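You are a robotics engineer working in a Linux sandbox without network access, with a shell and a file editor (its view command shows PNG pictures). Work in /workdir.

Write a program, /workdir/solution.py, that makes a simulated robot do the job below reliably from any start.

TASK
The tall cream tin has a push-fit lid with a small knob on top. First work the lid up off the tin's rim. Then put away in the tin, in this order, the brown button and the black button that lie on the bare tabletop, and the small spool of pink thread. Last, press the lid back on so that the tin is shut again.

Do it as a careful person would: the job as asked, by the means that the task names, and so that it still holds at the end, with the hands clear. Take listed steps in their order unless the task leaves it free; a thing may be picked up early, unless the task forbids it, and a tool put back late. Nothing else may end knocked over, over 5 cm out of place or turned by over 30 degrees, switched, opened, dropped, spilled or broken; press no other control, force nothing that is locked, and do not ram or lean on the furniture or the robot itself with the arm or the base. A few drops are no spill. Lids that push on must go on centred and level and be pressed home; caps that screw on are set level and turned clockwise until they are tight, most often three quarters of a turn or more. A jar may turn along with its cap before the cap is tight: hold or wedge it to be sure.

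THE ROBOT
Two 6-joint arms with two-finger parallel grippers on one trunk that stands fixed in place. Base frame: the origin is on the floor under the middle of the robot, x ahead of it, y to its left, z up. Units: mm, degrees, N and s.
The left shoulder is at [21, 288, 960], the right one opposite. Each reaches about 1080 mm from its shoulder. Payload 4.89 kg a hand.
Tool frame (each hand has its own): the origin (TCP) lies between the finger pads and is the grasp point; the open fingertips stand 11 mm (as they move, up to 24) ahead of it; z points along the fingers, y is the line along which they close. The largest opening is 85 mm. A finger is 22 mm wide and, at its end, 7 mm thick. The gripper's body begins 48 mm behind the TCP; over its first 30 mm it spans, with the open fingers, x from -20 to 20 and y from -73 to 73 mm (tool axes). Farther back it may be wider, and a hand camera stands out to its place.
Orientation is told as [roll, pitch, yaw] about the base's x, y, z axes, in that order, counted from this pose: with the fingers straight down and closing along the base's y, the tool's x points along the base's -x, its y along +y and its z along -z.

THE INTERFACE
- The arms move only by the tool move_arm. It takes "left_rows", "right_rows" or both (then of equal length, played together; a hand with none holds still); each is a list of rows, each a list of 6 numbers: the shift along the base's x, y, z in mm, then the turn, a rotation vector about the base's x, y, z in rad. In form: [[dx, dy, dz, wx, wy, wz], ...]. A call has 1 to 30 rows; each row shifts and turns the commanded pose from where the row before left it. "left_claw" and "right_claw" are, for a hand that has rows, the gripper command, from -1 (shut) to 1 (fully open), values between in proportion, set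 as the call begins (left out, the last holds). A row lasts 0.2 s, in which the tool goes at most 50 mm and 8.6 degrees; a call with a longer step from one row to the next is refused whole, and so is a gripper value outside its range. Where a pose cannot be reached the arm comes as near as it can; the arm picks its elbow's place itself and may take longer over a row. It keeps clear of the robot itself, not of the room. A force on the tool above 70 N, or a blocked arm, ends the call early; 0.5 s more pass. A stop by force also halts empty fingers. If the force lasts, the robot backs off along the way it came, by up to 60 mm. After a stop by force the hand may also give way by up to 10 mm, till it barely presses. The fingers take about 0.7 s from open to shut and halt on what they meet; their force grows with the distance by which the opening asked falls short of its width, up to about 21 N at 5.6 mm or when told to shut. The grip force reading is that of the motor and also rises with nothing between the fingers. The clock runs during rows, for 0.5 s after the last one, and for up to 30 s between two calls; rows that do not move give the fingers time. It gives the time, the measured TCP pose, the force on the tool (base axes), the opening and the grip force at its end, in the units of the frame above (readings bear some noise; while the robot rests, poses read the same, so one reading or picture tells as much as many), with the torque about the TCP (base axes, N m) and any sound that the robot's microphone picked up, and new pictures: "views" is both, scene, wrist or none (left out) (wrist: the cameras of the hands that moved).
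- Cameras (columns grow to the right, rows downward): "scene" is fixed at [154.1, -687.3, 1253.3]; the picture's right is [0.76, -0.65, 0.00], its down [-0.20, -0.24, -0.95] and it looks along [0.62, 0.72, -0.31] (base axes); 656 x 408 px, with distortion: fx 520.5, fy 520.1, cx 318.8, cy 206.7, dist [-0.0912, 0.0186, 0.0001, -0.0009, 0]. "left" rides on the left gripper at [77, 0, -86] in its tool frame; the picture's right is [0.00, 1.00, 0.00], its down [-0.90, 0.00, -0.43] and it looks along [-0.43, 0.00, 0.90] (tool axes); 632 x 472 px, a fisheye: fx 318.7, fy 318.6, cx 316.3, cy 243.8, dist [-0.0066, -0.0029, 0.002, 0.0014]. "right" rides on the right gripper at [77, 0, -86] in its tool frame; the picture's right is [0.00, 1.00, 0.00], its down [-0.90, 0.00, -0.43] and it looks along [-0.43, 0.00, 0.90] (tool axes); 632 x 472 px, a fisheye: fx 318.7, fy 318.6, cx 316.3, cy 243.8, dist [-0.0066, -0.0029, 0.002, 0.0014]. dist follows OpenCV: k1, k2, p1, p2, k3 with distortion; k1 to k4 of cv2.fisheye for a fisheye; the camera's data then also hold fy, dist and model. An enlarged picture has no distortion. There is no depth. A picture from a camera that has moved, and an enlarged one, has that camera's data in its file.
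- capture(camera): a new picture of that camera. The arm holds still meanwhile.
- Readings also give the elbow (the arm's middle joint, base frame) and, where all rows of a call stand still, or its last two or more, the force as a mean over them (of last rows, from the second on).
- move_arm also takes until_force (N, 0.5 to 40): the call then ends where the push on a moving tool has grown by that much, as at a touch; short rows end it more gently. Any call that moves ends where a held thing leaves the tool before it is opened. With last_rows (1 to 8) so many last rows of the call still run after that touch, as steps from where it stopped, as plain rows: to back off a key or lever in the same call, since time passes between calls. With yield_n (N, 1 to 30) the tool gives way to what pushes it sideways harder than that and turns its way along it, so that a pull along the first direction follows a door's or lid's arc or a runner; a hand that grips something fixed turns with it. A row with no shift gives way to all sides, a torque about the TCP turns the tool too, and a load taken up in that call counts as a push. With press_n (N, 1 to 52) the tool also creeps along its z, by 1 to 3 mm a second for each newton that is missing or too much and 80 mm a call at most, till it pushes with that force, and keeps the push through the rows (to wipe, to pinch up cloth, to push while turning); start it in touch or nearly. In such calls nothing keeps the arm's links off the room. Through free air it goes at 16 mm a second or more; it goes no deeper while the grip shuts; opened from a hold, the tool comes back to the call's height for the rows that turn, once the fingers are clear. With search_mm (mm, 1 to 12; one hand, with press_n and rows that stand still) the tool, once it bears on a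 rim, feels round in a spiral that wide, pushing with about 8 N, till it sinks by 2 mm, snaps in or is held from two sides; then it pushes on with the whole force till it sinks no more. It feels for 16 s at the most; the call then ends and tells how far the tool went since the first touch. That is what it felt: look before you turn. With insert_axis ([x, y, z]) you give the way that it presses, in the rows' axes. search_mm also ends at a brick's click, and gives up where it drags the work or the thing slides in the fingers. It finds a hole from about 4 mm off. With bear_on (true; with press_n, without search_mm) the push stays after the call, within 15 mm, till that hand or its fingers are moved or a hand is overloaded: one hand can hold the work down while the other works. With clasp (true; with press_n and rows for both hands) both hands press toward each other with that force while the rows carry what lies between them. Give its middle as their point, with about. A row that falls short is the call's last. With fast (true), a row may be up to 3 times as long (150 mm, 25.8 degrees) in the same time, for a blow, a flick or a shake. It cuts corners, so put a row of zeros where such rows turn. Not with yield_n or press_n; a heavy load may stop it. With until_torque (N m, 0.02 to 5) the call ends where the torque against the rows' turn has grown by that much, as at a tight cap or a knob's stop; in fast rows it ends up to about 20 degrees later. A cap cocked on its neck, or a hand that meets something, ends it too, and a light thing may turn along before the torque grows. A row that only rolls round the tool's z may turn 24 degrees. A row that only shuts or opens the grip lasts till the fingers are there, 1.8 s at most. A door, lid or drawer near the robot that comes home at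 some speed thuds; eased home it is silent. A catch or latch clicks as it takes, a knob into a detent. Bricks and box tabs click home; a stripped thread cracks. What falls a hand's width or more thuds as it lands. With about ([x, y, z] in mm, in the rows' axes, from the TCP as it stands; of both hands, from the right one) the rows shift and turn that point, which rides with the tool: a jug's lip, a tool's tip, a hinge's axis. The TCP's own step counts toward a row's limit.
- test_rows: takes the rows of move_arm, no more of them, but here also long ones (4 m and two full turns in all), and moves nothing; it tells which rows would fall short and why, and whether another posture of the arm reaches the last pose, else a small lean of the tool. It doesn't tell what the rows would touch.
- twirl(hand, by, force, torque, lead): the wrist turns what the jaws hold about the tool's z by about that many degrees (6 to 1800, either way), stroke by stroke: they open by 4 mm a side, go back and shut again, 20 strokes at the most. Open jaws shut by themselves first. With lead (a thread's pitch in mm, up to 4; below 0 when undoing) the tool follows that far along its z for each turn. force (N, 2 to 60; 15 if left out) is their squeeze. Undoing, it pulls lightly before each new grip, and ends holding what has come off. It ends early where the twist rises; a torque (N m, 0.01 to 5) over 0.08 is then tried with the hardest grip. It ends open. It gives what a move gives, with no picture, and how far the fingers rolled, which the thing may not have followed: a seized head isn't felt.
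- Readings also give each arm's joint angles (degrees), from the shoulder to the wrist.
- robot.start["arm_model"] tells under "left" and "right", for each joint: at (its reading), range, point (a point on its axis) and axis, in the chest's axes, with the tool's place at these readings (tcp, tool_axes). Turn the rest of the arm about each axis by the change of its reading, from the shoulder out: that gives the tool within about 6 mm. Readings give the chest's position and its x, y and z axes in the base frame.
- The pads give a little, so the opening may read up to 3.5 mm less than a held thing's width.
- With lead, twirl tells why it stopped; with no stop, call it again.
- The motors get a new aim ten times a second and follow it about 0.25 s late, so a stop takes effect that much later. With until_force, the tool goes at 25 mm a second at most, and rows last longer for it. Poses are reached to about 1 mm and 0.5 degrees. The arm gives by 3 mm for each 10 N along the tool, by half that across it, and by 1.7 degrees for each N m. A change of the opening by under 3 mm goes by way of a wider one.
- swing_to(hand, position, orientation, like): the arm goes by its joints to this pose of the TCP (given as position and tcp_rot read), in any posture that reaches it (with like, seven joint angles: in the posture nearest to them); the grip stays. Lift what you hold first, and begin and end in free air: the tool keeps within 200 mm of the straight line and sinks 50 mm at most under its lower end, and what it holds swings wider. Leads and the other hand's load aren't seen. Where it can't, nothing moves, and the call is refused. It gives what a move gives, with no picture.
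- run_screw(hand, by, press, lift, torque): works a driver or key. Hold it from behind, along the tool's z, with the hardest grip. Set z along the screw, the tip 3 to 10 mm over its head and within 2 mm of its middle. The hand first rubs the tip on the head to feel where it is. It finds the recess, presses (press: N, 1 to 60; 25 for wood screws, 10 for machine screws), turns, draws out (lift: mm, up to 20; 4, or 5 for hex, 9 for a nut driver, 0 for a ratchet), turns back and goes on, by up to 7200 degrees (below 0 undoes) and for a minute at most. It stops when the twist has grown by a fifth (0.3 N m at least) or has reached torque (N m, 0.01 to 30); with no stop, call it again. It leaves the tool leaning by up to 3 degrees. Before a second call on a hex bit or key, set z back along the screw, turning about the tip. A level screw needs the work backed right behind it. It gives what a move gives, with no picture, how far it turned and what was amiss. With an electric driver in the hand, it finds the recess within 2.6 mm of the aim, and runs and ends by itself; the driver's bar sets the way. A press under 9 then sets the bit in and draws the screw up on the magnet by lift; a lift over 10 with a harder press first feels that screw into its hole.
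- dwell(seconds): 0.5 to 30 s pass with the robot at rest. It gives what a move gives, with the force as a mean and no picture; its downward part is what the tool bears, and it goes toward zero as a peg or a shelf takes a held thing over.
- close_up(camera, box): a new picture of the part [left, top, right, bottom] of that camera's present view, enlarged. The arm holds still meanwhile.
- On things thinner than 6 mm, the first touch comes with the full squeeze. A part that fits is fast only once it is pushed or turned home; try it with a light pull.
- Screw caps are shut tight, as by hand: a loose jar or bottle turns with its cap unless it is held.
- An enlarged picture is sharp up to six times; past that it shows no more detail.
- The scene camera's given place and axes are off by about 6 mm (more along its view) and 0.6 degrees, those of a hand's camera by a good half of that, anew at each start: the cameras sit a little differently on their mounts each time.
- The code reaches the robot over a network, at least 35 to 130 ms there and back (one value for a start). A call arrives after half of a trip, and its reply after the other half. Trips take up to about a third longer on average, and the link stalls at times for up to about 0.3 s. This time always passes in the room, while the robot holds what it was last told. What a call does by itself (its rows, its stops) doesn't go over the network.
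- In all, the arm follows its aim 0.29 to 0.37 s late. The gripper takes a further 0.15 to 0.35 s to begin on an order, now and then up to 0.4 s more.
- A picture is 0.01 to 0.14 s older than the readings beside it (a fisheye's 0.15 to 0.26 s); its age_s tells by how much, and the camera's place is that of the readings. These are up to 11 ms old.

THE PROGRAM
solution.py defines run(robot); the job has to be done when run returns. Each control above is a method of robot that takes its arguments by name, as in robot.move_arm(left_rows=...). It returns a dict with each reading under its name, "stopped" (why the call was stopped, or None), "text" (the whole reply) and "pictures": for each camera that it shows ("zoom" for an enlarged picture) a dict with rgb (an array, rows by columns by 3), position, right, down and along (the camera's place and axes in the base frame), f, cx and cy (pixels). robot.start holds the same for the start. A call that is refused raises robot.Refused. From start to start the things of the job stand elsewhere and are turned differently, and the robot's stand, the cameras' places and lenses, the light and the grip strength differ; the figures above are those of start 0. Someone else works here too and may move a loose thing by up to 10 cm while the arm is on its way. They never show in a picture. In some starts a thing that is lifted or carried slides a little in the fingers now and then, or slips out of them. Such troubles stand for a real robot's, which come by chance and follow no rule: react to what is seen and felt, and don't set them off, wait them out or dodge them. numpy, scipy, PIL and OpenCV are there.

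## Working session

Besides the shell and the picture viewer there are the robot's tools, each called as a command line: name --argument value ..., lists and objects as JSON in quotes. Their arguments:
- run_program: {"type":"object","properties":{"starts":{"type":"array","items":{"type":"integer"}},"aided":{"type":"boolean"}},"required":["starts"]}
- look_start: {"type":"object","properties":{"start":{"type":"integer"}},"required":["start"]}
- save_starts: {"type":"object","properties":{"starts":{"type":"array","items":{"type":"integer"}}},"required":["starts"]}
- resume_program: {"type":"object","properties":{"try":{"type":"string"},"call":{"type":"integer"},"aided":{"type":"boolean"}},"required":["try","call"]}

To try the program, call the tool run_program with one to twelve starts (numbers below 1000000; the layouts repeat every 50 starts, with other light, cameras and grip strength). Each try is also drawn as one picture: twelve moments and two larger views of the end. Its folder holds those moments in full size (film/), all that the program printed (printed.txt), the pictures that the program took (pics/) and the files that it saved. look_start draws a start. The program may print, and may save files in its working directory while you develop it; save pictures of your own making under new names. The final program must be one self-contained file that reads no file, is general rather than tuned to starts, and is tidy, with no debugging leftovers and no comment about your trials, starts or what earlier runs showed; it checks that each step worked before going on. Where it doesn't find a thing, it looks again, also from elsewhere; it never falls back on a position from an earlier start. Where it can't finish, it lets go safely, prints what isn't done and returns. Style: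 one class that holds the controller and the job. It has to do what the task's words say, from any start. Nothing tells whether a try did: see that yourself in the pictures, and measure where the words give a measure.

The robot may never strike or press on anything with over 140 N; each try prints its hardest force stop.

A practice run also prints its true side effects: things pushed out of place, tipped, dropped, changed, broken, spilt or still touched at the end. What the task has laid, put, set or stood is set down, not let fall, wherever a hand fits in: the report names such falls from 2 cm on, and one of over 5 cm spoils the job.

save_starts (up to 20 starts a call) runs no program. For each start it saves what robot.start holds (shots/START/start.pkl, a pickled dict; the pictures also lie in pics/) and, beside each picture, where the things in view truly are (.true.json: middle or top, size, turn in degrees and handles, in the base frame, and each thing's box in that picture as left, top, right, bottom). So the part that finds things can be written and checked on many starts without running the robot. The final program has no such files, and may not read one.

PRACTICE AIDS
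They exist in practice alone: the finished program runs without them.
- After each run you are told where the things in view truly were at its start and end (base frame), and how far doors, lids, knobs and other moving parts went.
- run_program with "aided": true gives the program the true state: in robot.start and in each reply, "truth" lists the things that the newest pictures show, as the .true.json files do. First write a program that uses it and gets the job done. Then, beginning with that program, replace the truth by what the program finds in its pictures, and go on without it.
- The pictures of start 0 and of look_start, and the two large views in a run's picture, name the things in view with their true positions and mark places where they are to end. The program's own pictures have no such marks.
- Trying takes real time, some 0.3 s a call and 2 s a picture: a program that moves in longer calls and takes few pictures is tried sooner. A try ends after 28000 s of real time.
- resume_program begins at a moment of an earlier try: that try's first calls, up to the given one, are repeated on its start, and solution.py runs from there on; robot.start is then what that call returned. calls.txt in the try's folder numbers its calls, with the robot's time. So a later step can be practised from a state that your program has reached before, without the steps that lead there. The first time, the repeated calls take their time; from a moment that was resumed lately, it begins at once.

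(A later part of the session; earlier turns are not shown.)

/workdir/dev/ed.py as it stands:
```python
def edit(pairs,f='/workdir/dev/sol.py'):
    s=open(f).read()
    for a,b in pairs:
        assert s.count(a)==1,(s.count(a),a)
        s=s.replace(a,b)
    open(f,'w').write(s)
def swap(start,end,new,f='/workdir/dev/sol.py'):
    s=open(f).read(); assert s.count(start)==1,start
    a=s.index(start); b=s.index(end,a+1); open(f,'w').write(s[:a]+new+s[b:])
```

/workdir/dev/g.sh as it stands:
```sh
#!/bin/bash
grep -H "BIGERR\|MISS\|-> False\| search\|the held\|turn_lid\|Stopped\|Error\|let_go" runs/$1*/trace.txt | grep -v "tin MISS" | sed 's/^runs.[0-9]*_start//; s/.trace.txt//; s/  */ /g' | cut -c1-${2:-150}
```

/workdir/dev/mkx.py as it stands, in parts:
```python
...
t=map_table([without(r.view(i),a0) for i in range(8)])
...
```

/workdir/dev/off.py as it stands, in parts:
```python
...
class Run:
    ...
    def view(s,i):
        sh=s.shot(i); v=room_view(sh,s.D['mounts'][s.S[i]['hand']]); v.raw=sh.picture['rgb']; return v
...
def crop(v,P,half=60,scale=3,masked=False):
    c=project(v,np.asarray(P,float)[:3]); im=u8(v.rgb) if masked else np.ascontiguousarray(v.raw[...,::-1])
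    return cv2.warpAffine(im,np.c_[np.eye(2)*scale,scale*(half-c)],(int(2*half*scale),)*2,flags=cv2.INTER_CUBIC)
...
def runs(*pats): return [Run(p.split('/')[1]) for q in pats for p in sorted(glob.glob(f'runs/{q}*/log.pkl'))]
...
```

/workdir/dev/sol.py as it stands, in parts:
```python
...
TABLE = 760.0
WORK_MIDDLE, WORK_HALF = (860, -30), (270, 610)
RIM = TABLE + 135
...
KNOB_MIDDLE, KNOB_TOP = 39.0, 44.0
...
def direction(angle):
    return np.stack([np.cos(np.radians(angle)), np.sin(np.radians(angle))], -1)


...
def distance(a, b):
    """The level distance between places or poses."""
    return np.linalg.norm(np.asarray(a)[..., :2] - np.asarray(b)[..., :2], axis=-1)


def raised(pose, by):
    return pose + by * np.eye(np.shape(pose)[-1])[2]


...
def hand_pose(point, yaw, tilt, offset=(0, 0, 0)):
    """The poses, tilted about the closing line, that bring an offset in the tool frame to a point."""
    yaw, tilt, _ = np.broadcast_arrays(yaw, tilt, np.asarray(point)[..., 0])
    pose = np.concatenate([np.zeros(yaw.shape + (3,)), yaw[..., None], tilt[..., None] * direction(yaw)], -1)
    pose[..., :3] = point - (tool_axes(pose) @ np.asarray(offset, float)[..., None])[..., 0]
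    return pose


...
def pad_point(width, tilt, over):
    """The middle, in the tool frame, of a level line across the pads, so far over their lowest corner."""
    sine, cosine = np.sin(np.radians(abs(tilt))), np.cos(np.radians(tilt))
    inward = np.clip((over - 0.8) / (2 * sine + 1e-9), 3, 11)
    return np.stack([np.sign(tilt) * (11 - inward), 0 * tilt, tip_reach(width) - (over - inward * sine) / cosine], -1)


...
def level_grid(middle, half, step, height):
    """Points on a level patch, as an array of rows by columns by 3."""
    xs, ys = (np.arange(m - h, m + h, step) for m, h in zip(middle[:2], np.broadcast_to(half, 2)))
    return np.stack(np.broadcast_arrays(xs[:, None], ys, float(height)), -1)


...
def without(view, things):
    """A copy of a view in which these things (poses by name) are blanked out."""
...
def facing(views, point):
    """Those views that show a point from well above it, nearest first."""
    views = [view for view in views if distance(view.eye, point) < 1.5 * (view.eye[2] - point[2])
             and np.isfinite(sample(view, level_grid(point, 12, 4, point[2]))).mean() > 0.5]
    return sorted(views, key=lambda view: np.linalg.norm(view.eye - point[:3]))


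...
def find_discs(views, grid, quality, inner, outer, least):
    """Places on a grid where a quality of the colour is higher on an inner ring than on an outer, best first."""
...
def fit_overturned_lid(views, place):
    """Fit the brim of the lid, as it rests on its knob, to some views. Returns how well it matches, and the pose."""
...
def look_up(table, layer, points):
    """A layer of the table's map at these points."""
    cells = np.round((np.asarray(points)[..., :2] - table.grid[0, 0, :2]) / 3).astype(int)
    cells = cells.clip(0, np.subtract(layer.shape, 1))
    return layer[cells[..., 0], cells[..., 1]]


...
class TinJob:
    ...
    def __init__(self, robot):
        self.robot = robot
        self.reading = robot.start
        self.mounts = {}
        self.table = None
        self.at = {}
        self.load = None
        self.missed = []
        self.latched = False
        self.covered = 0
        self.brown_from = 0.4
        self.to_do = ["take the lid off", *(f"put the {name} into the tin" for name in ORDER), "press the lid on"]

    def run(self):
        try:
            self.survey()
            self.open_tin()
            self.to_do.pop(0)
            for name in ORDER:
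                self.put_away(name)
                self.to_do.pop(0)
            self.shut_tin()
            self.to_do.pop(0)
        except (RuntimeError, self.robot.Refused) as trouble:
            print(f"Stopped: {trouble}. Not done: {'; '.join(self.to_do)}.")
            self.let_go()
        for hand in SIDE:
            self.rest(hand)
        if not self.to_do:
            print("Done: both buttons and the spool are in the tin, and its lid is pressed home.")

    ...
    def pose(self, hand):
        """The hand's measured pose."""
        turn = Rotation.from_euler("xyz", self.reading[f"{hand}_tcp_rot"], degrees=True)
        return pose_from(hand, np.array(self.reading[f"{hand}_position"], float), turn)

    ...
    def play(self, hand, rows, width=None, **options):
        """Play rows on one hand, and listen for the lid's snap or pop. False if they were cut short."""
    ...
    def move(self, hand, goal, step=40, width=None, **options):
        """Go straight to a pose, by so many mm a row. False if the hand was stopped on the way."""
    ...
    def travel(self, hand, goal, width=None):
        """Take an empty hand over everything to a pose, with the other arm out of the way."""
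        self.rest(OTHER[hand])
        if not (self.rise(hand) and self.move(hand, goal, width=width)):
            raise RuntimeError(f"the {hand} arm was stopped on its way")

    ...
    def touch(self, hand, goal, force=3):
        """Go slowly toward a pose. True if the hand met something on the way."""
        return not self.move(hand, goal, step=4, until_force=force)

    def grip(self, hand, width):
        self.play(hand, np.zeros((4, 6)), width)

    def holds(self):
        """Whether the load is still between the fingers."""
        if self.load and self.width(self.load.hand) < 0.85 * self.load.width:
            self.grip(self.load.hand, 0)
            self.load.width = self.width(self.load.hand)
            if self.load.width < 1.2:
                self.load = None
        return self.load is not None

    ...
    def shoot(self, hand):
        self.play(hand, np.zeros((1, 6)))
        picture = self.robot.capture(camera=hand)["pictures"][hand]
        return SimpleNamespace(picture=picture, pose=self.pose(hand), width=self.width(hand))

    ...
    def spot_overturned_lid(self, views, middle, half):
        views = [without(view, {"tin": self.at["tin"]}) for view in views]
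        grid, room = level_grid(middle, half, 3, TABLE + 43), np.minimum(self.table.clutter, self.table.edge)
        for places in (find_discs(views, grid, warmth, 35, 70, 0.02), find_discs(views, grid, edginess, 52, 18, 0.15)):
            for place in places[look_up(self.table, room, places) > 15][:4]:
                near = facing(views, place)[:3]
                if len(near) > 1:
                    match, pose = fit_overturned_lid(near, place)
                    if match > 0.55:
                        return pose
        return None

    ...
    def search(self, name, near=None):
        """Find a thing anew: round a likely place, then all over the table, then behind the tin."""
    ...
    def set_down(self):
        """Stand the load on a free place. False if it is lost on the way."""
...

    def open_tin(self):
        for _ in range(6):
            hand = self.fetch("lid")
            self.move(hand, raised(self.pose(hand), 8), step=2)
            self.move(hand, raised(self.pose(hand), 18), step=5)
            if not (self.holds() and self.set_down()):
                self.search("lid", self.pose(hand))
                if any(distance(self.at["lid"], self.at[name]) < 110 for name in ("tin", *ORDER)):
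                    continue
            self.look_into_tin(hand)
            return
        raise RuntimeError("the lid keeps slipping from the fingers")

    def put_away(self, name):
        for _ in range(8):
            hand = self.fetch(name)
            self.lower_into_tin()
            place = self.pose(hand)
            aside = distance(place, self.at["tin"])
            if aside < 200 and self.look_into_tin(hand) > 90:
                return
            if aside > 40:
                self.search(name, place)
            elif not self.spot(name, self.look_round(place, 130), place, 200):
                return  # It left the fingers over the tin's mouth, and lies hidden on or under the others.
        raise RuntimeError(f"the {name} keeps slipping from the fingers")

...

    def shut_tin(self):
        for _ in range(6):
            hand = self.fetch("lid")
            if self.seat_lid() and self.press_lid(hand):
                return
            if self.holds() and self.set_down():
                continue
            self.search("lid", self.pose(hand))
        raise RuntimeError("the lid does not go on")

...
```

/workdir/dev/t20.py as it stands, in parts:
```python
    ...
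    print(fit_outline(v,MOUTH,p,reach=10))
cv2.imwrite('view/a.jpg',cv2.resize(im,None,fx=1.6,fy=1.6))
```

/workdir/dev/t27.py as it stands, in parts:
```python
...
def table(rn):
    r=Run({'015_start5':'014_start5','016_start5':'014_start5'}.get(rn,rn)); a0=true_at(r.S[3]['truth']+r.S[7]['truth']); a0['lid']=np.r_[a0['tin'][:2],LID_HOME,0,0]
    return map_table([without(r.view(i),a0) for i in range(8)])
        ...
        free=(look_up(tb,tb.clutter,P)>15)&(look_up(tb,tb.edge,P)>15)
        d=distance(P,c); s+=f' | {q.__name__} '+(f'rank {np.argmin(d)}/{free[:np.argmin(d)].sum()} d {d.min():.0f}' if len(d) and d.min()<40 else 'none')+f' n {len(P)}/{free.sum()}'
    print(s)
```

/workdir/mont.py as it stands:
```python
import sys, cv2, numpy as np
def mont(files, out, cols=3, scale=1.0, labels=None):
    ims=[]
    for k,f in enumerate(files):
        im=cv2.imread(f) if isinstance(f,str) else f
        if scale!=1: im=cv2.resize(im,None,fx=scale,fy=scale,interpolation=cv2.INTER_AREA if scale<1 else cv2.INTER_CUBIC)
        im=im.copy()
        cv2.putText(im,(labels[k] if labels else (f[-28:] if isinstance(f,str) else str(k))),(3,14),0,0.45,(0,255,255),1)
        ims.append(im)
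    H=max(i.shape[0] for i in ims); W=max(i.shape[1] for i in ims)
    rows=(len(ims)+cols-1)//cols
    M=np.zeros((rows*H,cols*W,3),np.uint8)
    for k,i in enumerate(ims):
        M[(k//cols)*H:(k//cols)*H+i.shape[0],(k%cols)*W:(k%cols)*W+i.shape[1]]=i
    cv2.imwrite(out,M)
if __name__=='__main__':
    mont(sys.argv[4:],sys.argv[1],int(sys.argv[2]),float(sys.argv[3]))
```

```bash
cd /workdir; dev/g.sh 025_start62 170; dev/g.sh 025 120 | grep -v "^62" | grep -v "INJECT\| search\|set_down"
```

```text
62: 39 56.7 INJECT the held lid [ 879. -105.2 967.2 21.3 6.8 2.4]
62: 43 61.5 set_down -> False
62: 43 61.5 search ['lid', '[ 878.9 -105.1 967.1 20.8 6.8 2.4]']
62: 67 106.2 INJECT the held brown button [849.5 145.5 811.4 -19.3 -0. -0.1]
62: 71 111.2 set_down -> False
62: 71 111.2 search ['brown button', '[849.4 145. 811.5 -19.3 -0. -0.1]']
62: 91 145.6 INJECT the held brown button [855.2 123.3 814. 34.4 13.3 9.2]
62: 95 150.7 search ['brown button', '[855.2 123.3 814. 34.4 13.3 9.2]']
62:138 220.3 INJECT the held brown button [899.5 -79. 935.3 22.4 5.3 2.3]
62:162 257.5 . l [0. 0. 0.] [805. 56.3 812.1 -25.7 0.4 -0.3] w 0.0 F [0.26, -0.42, -0.06] T [0.0, -0.01, -0.04] stopped in row 1 (left hand): the held t 
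62:162 257.5 set_down -> False
62:162 257.5 search ['black button', '[805. 56.3 812.1 -25.7 0.4 -0.3]']
62:184 292.9 . r [0. 0. 0.] [852.4 54.4 813.2 30.9 3.5 1.9] w 0.0 F [-0.18, 0.06, 0.42] T [0.02, 0.02, 0.0] stopped in row 1 (right hand): the held 
62:188 299.4 search ['black button', '[852.4 54.4 813.2 30.9 3.5 1.9]']
62:267 440.5 turn_lid_over 
62:267 440.5 search ['lid']
62:280 469.7 . l [ 0. 0. 182.4] [ 717.1 -193.6 960.8 -175.3 0.6 -7. ] w 0.0 F [1.6, -0.8, -0.6] T [-0.01, 0.06, 0.0] stopped in row 7 (left hand): the held t 
62:280 469.7 hand_lid_over -> False
62:280 469.7 let_go 
62:281 471.3 search ['lid', '[ 716. -193.6 961.2 -175.4 0.6 -7. ]']
62:289 488.0 spot #49x2 lid MISS [[721.0, -254.0, 782.0]]
62:315 525.1 spot #57x8 lid MISS [[721.0, -254.0, 782.0]]
62:321 541.3 spot #59x2 lid MISS [[721.0, -254.0, 782.0]]
62:328 561.2 spot #61x2 lid MISS []
62:334 575.6 spot #63x2 lid MISS [[721.0, -254.0, 782.0]]
62:341 592.7 spot #65x2 lid MISS [[721.0, -254.0, 782.0]]
62:Stopped: the lid is nowhere to be seen. Not done: press the lid on.
62:341 592.7 let_go 
63: 29 39.9 spot #8x1 black button MISS [[716.0, -50.0, 762.0], [837.0, 5.0, 762.0]]
63: 33 43.9 spot #9x1 black button MISS [[716.0, -50.0, 762.0], [837.0, 5.0, 762.0]]
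65: 29 36.1 spot #8x1 brown button MISS [[859.0, -48.0, 762.0], [862.0, 299.0, 762.0]]
65: 33 39.0 spot #9x1 brown button MISS [[859.0, -48.0, 762.0], [862.0, 299.0, 762.0]]
65:167 217.8 . l [0. 0. 0.] [842. 128.7 946.9 -20.5 0.2 0.2] w 0.0 F [0.37, 0.66, -0.09] T [-0.01, -0.02, 0.0] stopped i
65:189 246.2 . l [ -89.7 -251.3 0.1] [782.4 -40.7 944.7 -31.9 -0.1 0.1] w 0.0 F [0.9, 1.2, -1.3] T [-0.13, 0.03, 0.03] s
68: 61 94.3 spot #14x1 black button MISS [[762.0, 53.0, 762.0], [735.0, 138.0, 762.0]]
68:144 218.1 spot #28x2 brown button MISS [[832.0, -330.0, 775.0], [735.0, 138.0, 762.0]]
68:212 322.7 . r [0. 0. 0.] [ 877.4 -184.6 833. 15.9 0.3 -0. ] w 0.4 F [-0.18, 0.27, 0.39] T [0.0, -0.01, 0.0] stopped i
68:248 378.5 turn_lid_over 
68:288 459.9 seat_lid -> False
71: 83 118.2 spot #17x1 lid MISS [[925.0, -292.0, 782.0]]
71:166 231.9 spot #31x1 lid MISS [[925.0, -292.0, 782.0]]
```

View /workdir/runs/025_start62/film.png

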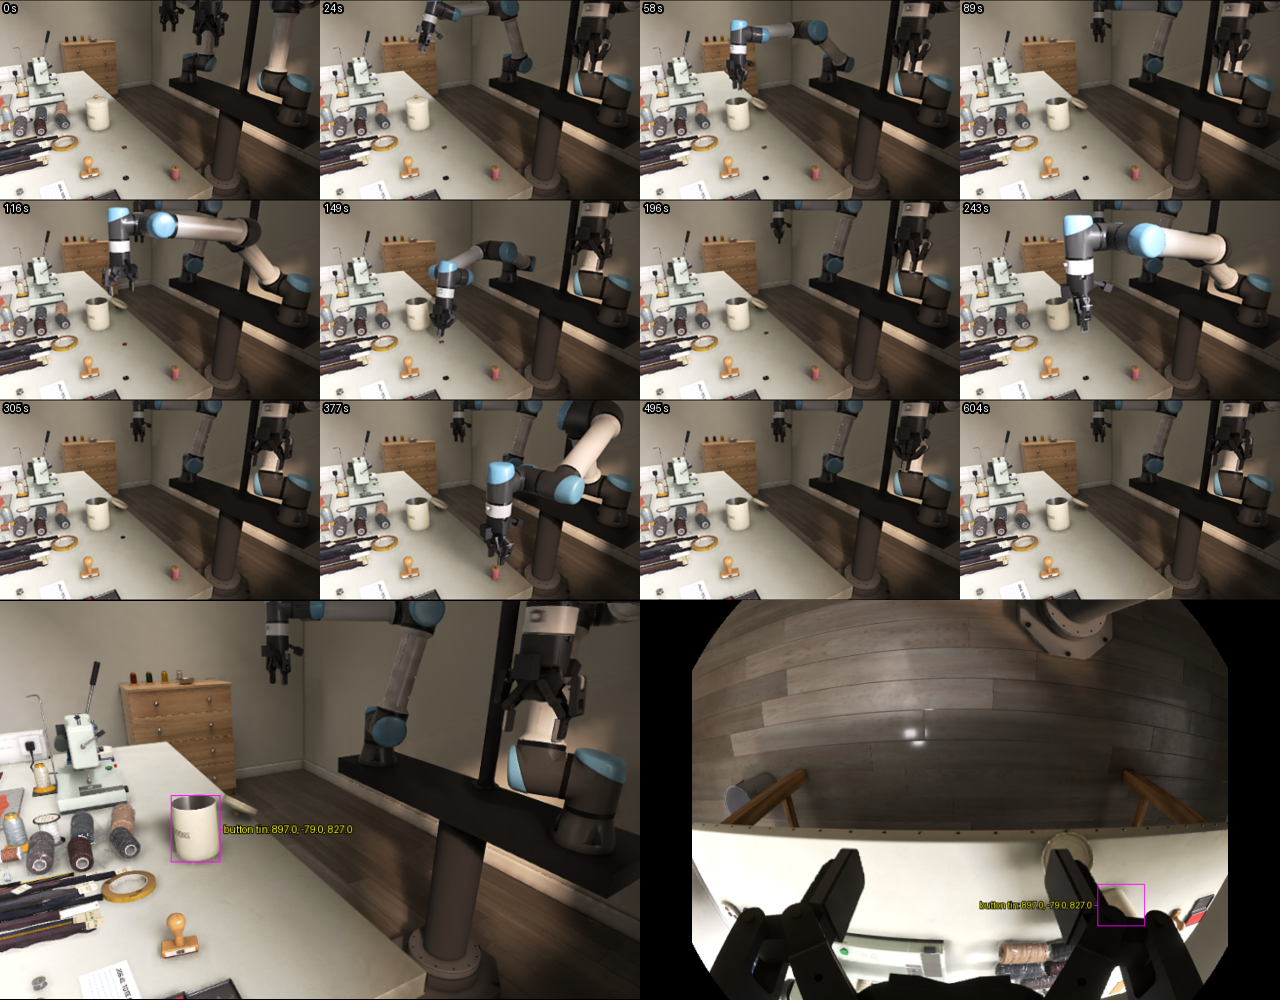

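```bash
cd /workdir; cat > dev/t29.py <<'EOF'
from off import *
from t27 import table
rn='025_start62'; r=Run(rn); tb=table(rn)
for idx in ([48,49],list(range(50,58)),[58,59],[62,63],[64,65]):
    V=[r.view(i) for i in idx]; T=[t for i in idx for t in r.S[i]['truth'] if t['name']=='lid'][-1]
    W=[without(v,{'tin':np.r_[897,-79,TABLE,0,0]}) for v in V]
    k=np.subtract(T['handles'][0],T['centre']); c=T['centre']-22*k/np.linalg.norm(k); s=f'{idx[0]} {T["tilt"]} near {len(facing(W,c))} cl {look_up(tb,tb.clutter,c):.0f} edge {look_up(tb,tb.edge,c):.0f}'
    for q,a,b,least in [(edginess,52,18,.15),(warmth,35,70,.02)]:
        P=find_discs(W, level_grid(WORK_MIDDLE, WORK_HALF, 3, TABLE + 43), q,a,b,least)
        free=(look_up(tb,tb.clutter,P)>15)&(look_up(tb,tb.edge,P)>15)
        d=distance(P,c); s+=f' | {q.__name__} '+(f'rank {np.argmin(d)}/{free[:np.argmin(d)].sum()} {free[np.argmin(d)]} d {d.min():.0f}' if len(d) and d.min()<40 else 'none')+f' n {len(P)}/{free.sum()}'
    n=facing(W,c)[:3]
    if len(n)>1: s+=f' fit {fit_overturned_lid(n,np.r_[c[:2]+5,803])}'
    print(s)
I=[i for i in range(48,66) if facing([r.view(i)],c)][:8]
mont([crop(r.view(i),c,110,1.4,True) for i in I],'view/a.jpg',4,1,[str(i) for i in I])
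EOF
python3 dev/t29.py
```

```text
48 144 near 2 cl 320 edge 9 | edginess rank 5/5 True d 13 n 8/8 | warmth rank 2/0 False d 8 n 8/0 fit (np.float64(0.6286629730015003), array([ 704.75, -258.4 ,  803.  , -152.2 ,   -4.55]))
50 144 near 6 cl 320 edge 9 | edginess none n 8/4 | warmth rank 3/0 False d 3 n 8/0 fit (np.float64(0.5239813310391479), array([ 703.23, -254.9 ,  803.  , -116.32,  -92.25]))
58 144 near 2 cl 320 edge 9 | edginess none n 8/4 | warmth rank 4/0 False d 14 n 8/0 fit (np.float64(0.4747058800092894), array([ 704.78, -256.2 ,  803.  ,  -14.11, -164.95]))
62 144 near 0 cl 320 edge 9 | edginess none n 8/5 | warmth none n 8/0
64 144 near 2 cl 320 edge 9 | edginess none n 8/6 | warmth rank 2/0 False d 3 n 8/1 fit (np.float64(0.5858924040971131), array([ 705.16, -259.56,  803.  , -147.64,   -3.11]))
```

View /workdir/view/a.jpg

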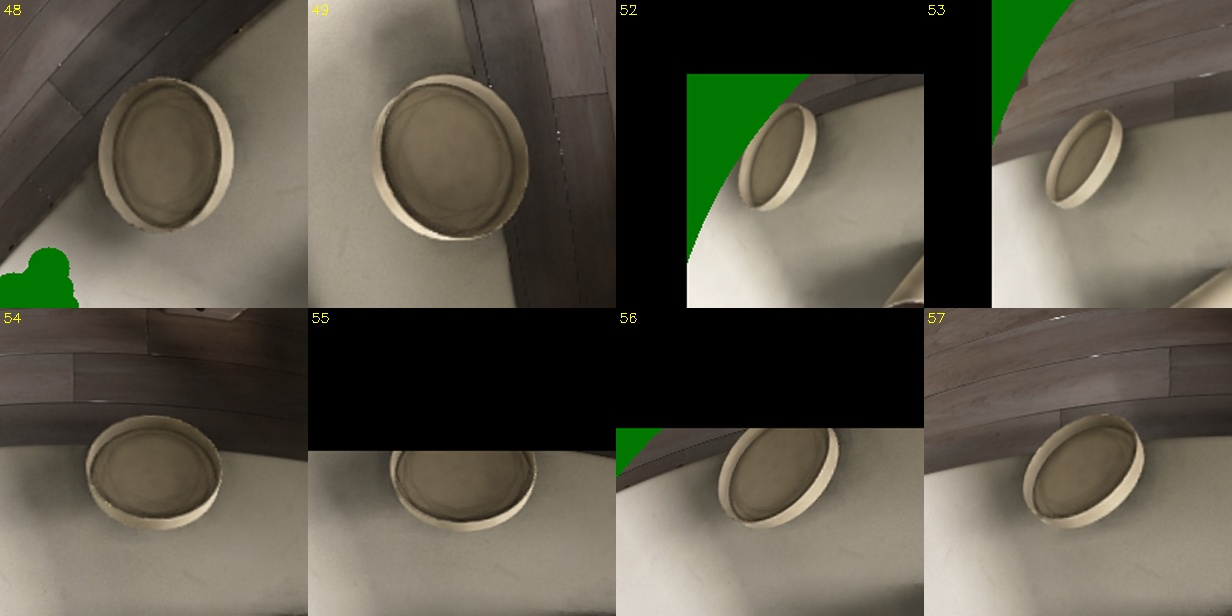

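```bash
cd /workdir/dev; cat > e12.py <<'EOF'
from ed import *
edit([
('''        grid, room = level_grid(middle, half, 3, TABLE + 43), np.minimum(self.table.clutter, self.table.edge)
''','''        grid, free = level_grid(middle, half, 3, TABLE + 43), (self.table.clutter > 15) & (self.table.edge > 0)
'''),
("places[look_up(self.table, room, places) > 15][:4]","places[look_up(self.table, free, places)][:4]"),
("except (RuntimeError, self.robot.Refused) as trouble:","except Exception as trouble:  # Whatever went wrong, the hands must let go and clear away."),
])
EOF
python3 e12.py; cd ..; python3 - <<'EOF'
import sys,re; sys.path.insert(0,'dev')
from off import *
bad=0;n=0;worst=0
for r in runs('017','019','022','025'):
    T=[t['centre'] for t in r.D['truth'] if t['name']=='button']
    tx=open(f'runs/{r.name}/trace.txt').read()
    P=[np.array(re.search(rf'x8 {c} button \[([^\]]*)\]',tx).group(1).split(),float) for c in ('brown','black')]
    if len(T)<2: print(r.name,'one in view',[round(distance(p,T[0])) for p in P]); continue
    e=max(distance(p,t) for p,t in zip(P,T)); n+=1; worst=max(worst,e)
print(n,worst)
EOF
cat dev/t23.py | head -20; awk 'length>120' dev/sol.py; python3 -m pyflakes dev/sol.py 2>&1 | head
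```

```text
38 4.492215489043197
from off import *
from multiprocessing import Pool
def work(name):
    r=Run(name); V=[r.view(i) for i in range(8)]; a0=true_at(r.D['truth']); a0['lid']=np.r_[a0['tin'][:2],LID_HOME,0,0]
    W=[without(v,a0) for v in V]; table=map_table(W); B=[t['centre'] for t in r.D['truth'] if t['name']=='button']
    res=[]; other=0
    for place in find_discs(W, level_grid(WORK_MIDDLE, WORK_HALF, 2, TABLE + 2), darkness, 8, 16, 0.15):
        R=[rate_button(v,place,table) for v in facing(W,place)[:3]]
        if not R: continue
        P,S,T=map(np.array,zip(*R)); k=np.argmin(distance(B,place))
        if distance(B[k],place)<8: res.append((k,round(np.median(S),2),np.round(T,2).tolist()))
        else: other=max(other,np.median(S))
    return name,sorted(res),round(other,2)
if __name__=='__main__':
    names=[p.split('/')[1] for q in sys.argv[1:] for p in sorted(glob.glob(f'runs/{q}*/log.pkl'))]
    for n,res,o in Pool(2).map(work,names): print(n,' '.join(f"{k}: {s} {t}" for k,s,t in res),'other',o)
python3.13: No module named pyflakes
```

```bash
cd /workdir; for d in runs/017* runs/019* runs/022* runs/025*; do sed -n '/open_tin/,/put_away/p' $d/trace.txt | grep -m1 " pop" | sed 's/  */ /g; s/.*\. [lr] \(\[[^]]*\]\).* w \([0-9.]*\) F \(\[[^]]*\]\).*/\1/' | tr -d '\n'; echo " ."; done | sort | uniq -c
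```

```text
      5  .
     23 [0. 0. 0.] .
     10 [0. 0. 8.] .
```

```bash
cd /workdir; for d in runs/017* runs/019* runs/022* runs/025*; do sed -n '/open_tin/,/put_away/p' $d/trace.txt | grep -q " pop" || (echo -n "$d "; grep -m1 -c "INJECT the held lid" $d/trace.txt); done; sed -n 58,66p runs/022_start56/calls.txt | tr '\n' ';'; cat > dev/x4.py <<'EOF'

def go(self):
    hand = 'right'; self.verbose = True
    self.play(hand, np.zeros((4, 6)))
    for k in range(7):
        self.play(hand, np.vstack([[0, 0, 0.6, 0, 0, 0], np.zeros((4, 6))]))
    self.move(hand, raised(self.pose(hand), 30), step=5); self.play(hand, np.zeros((8, 6)))
    self.shoot(hand); print([(t['name'], t['centre']) for t in self.truth if t['name'] in ('lid', 'button tin')])
    self.verbose = False
    self.load = SimpleNamespace(name='lid', hand=hand, pose=np.r_[973.6, -45.8, 935.8, 22.3, 24.1, 9.9], width=21, tilt=26., offset=pad_point(21, np.array(26.), 10.5), height=KNOB_MIDDLE, opening=48)
    self.at.pop('lid'); self.set_down()
    tin = np.r_[981., -42.]; wall = tin + 52.5 * direction(22.3 - 90)
    g = hand_pose([*wall, RIM - 8], 22.3, 26., pad_point(1, np.array(26.), 10.5))
    self.travel(hand, raised(g, 70), 24); self.touch(hand, g); self.verbose = True
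    self.play(hand, np.zeros((8, 6))); self.grip(hand, 0); self.move(hand, raised(g, 12), step=3); self.play(hand, np.zeros((12, 6)))
    self.shoot(hand); print([(t['name'], t['centre'], t['tilt']) for t in self.truth if t['name'] in ('lid', 'button tin')])
EOF
python3 dev/mkx.py 022_start56 13 dev/x4.py
```

```text
runs/019_start28 1
runs/019_start56 1
runs/022_start55 1
runs/022_start57 1
runs/022_start59 1
58 81.8 s capture;59 83.3 s move_arm;60 84.3 s move_arm;61 86.5 s move_arm;62 88.7 s move_arm;63 90.4 s move_arm;64 92.0 s move_arm;65 93.3 s move_arm;66 94.6 s move_arm;
```

resume_program --try "022_start56" --call 62 --aided true

```text
start 56: the program ran to its end; ended at 135 s after 25 calls; force stops 0; side effects: button tin is still touched; picture: runs/026_start56/film.png
truly, at the start (base frame, mm): button tin middle [980.0, -43.0, 827.0], turned -156.0 degrees; button middle [962.0, 115.0, 762.0], turned 57.0 degrees; button middle [876.0, 87.0, 762.0], turned -71.0 degrees; thread spool middle [789.0, 297.0, 781.0], turned -71.0 degrees
truly, at the end (base frame, mm): button tin middle [978.0, -44.0, 842.0], turned -151.0 degrees; button middle [962.0, 115.0, 762.0], turned 57.0 degrees; button middle [876.0, 87.0, 762.0], turned -71.0 degrees; thread spool middle [789.0, 297.0, 781.0], turned -71.0 degrees; lid middle [974.0, -219.0, 782.0], turned -166.0 degrees; wrapped thread roll middle [1111.0, -160.0, 787.0], turned 90.0 degrees; zip tape middle [1157.0, -57.0, 764.0], turned to 0.3 degrees (shut 0.0, open 100.0); double-sided tape roll middle [1128.0, 17.0, 766.0], turned 90.0 degrees; strip of clear wrapping film middle [1166.0, -136.0, 767.0], its own corners [[1162.0, -192.0, 766.0], [1189.0, -104.0, 793.0],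 [1177.0, -83.0, 770.0], [1157.0, -164.0, 784.0]], 76% lying open; waxed thread roll middle [1215.0, -154.0, 787.0], turned 90.0 degrees; wrapped thread roll middle [1097.0, -309.0, 791.0], turned 90.0 degrees; zip tape middle [1220.0, -80.0, 761.0], turned to 0.0 degrees (shut 0.0, open 100.0); zip tape middle [1224.0, -58.0, 763.0], turned to 0.1 degrees (shut 0.0, open 100.0); zip tape middle [1212.0, 29.0, 762.0], turned to 0.2 degrees (shut 0.0, open 100.0); zip tape middle [1244.0, -30.0, 763.0], turned to -0.0 degrees (shut 0.0, open 100.0); zip tape middle [1239.0, -3.0, 764.0], turned to -0.0 degrees (shut 0.0, open 100.0)
truly, parts that move: presser lever turns from 0 (shut) to 70 (open) degrees: -0 at the start, -0 to -0 on the way, -0 at the end; thread tension nut turns from -150 (shut) to 150 (open) degrees: 0 at the start, 0 to 0 on the way, 0 at the end; zip tape turns from 0 (shut) to 100 (open) degrees: 0 at the start, 0 to 0 on the way, 0 at the end; zip tape turns from 0 (shut) to 100 (open) degrees: 0.2 at the start, 0.2 to 0.2 on the way, 0.2 at the end; zip tape turns from 0 (shut) to 100 (open) degrees: 0.1 at the start, 0.1 to 0.1 on the way, 0.1 at the end; zip tape turns from 0 (shut) to 100 (open) degrees: -0 at the start, -0 to -0 on the way, -0 at the end; zip tape turns from 0 (shut) to 100 (open) degrees: -0 at the start, -0 to -0 on the way, -0 at the end; zip tape turns from 0 (shut) to 100 (open) degrees: 0 at the start, 0 to 0 on the way, 0 at the end
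slips 0 searches 0 seats 0 BIGERR 0 MISS 0 t 135.0 end
```

```bash
cd /workdir; sed 's/  */ /g' runs/026_start56/trace.txt | cut -c1-170
```

```text
 1 90.2 . r [0. 0. 0.] [974.8 -45.9 936.5 22.2 24.5 10. ] w 20.2 F [-0.12, 0.4, 0.23] T [-0.01, 0.02, 0.0] 
 2 92.0 . r [0. 0. 0.6] [974.8 -45.9 936.5 22.2 24.5 10. ] w 20.2 F [-0.22, 0.78, 0.29] T [-0.02, -0.02, 0.03] 
 3 93.8 . r [0. 0. 0.6] [974.8 -45.8 937.6 22.2 24.5 10. ] w 20.2 F [-0.19, -0.13, 0.27] T [-0.05, 0.01, -0.02] pop
 4 95.6 . r [0. 0. 0.6] [974.8 -45.8 937.6 22.2 24.5 10.1] w 20.2 F [-0.13, 0.03, 0.38] T [0.0, 0.0, 0.02] 
 5 97.3 . r [0. 0. 0.6] [974.7 -45.7 938.5 22.2 24.5 10.1] w 20.2 F [0.01, 0.11, -0.64] T [-0.03, -0.02, 0.04] 
 6 99.1 . r [0. 0. 0.6] [974.9 -45.8 939.2 22.2 24.5 10.1] w 20.2 F [-0.14, 0.02, -0.51] T [-0.04, 0.07, 0.01] 
 7 100.9 . r [0. 0. 0.6] [974.9 -45.8 939.2 22.2 24.5 10.1] w 20.2 F [0.11, -0.04, -0.56] T [-0.01, 0.03, -0.02] 
 8 102.6 . r [0. 0. 0.6] [974.9 -45.6 940.1 22.2 24.5 10.1] w 20.2 F [0.19, -0.05, -0.55] T [-0.05, -0.02, 0.02] 
 9 104.9 . r [ 0. 0. 30.] [974. -45.3 970.2 22.2 24.5 10.1] w 20.2 F [-1.2, -0.5, -1.1] T [0.02, -0.02, -0.01] 
 10 107.2 . r [0. 0. 0.] [974. -45.3 970.3 22.2 24.5 10.1] w 20.2 F [0.08, 0.04, -0.58] T [0.01, 0.0, 0.0] 
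 11 108.2 . r [0. 0. 0.] [974. -45.3 970.3 22.2 24.5 10.1] w 20.2 F [-0.08, 0.2, -0.54] T [0.0, -0.02, -0.02] 
[('button tin', [982.0, -43.0, 827.0]), ('lid', [981.0, -42.0, 937.0])]
 12 108.2 set_down 
 12 108.2 plan_set_down -> ['[ 974. -220. 760.]', '[ 966.5 -221.6 814.8 12.3 25.4 5.6]']
 20 127.2 . r [0. 0. 0.] [992.6 -93.1 902.5 22.6 24.1 10.2] w 24.5 F [-0.02, -0.07, 0.1] T [0.0, 0.01, 0.07] 
 21 129.1 . r [0. 0. 0.] [992.6 -93. 901.5 22.7 24.2 10. ] w 5.5 F [0.02, -0.07, -0.05] T [-0.1, -0.04, -0.01] 
 22 130.9 . r [ 1.2 -0.5 13.3] [992.7 -93.3 915.1 22.2 24. 10.1] w 5.5 F [0.6, -0.6, -1.9] T [-0.13, -0.02, -0.01] 
 23 134.1 . r [0. 0. 0.] [992.8 -93.4 915.2 22.2 24.1 10.1] w 5.5 F [0.07, 0.1, -1.96] T [-0.12, -0.01, -0.03] 
 24 135.0 . r [0. 0. 0.] [992.8 -93.4 915.2 22.2 24.1 10.1] w 5.5 F [0.1, 0.13, -2.15] T [-0.11, -0.03, 0.04] 
[('button tin', [978.0, -44.0, 842.0], 1), ('lid', [974.0, -219.0, 782.0], 0)]
end
```

```bash
cd /workdir/dev; cat > e13.py <<'EOF'
from ed import *
edit([
('''        self.mounts = {}
        self.table = None
        self.at = {}
        self.load = None
        self.missed = []
        self.latched = False
        self.covered = 0
        self.brown_from = 0.4
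''','''        self.mounts = {}  # how far each hand's camera sits off its given place
        self.table = None  # the map of the table
        self.at = {}  # the last known pose of each thing, by name
        self.load = None  # the grasp of the thing that is held
        self.missed = []  # the poses in which a grasp has just failed
        self.latched = True  # whether the lid is fast on the tin, by its last sound
        self.covered = 0  # how much of the tin's floor is covered, in square mm
        self.brown_from = 0.4  # the tint above which a button counts as brown
'''),
('''    def holds(self):
''','''    def weight(self, hand):
        self.play(hand, np.zeros((6, 6)))
        return -self.reading[f"{hand}_mean force"][2]

    def holds(self):
'''),
('''            self.move(hand, raised(self.pose(hand), 18), step=5)
''','''            self.move(hand, raised(self.pose(hand), 18), step=5)
            if self.latched and self.weight(hand) > 1.6:
                raise RuntimeError("the lid sticks, and the tin comes up with it")
'''),
('''    def open_tin(self):
''','''    def open_tin(self):
        """Draw the lid off by its knob, stand it aside, and see that the tin is open."""
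'''),
('''    def put_away(self, name):
''','''    def put_away(self, name):
        """Bring a thing into the tin, and see that it has arrived."""
'''),
('''    def shut_tin(self):
''','''    def shut_tin(self):
        """Put the lid back on, and press it home."""
'''),
])
EOF
python3 e13.py; cd ..; awk 'length>120' dev/sol.py; cp dev/sol.py solution.py; python3 -m py_compile solution.py; grep -n "open(\|pickle\|truth\|print(" solution.py
```

```text
522:            print(f"Stopped: {trouble}. Not done: {'; '.join(self.to_do)}.")
527:            print("Done: both buttons and the spool are in the tin, and its lid is pressed home.")
```

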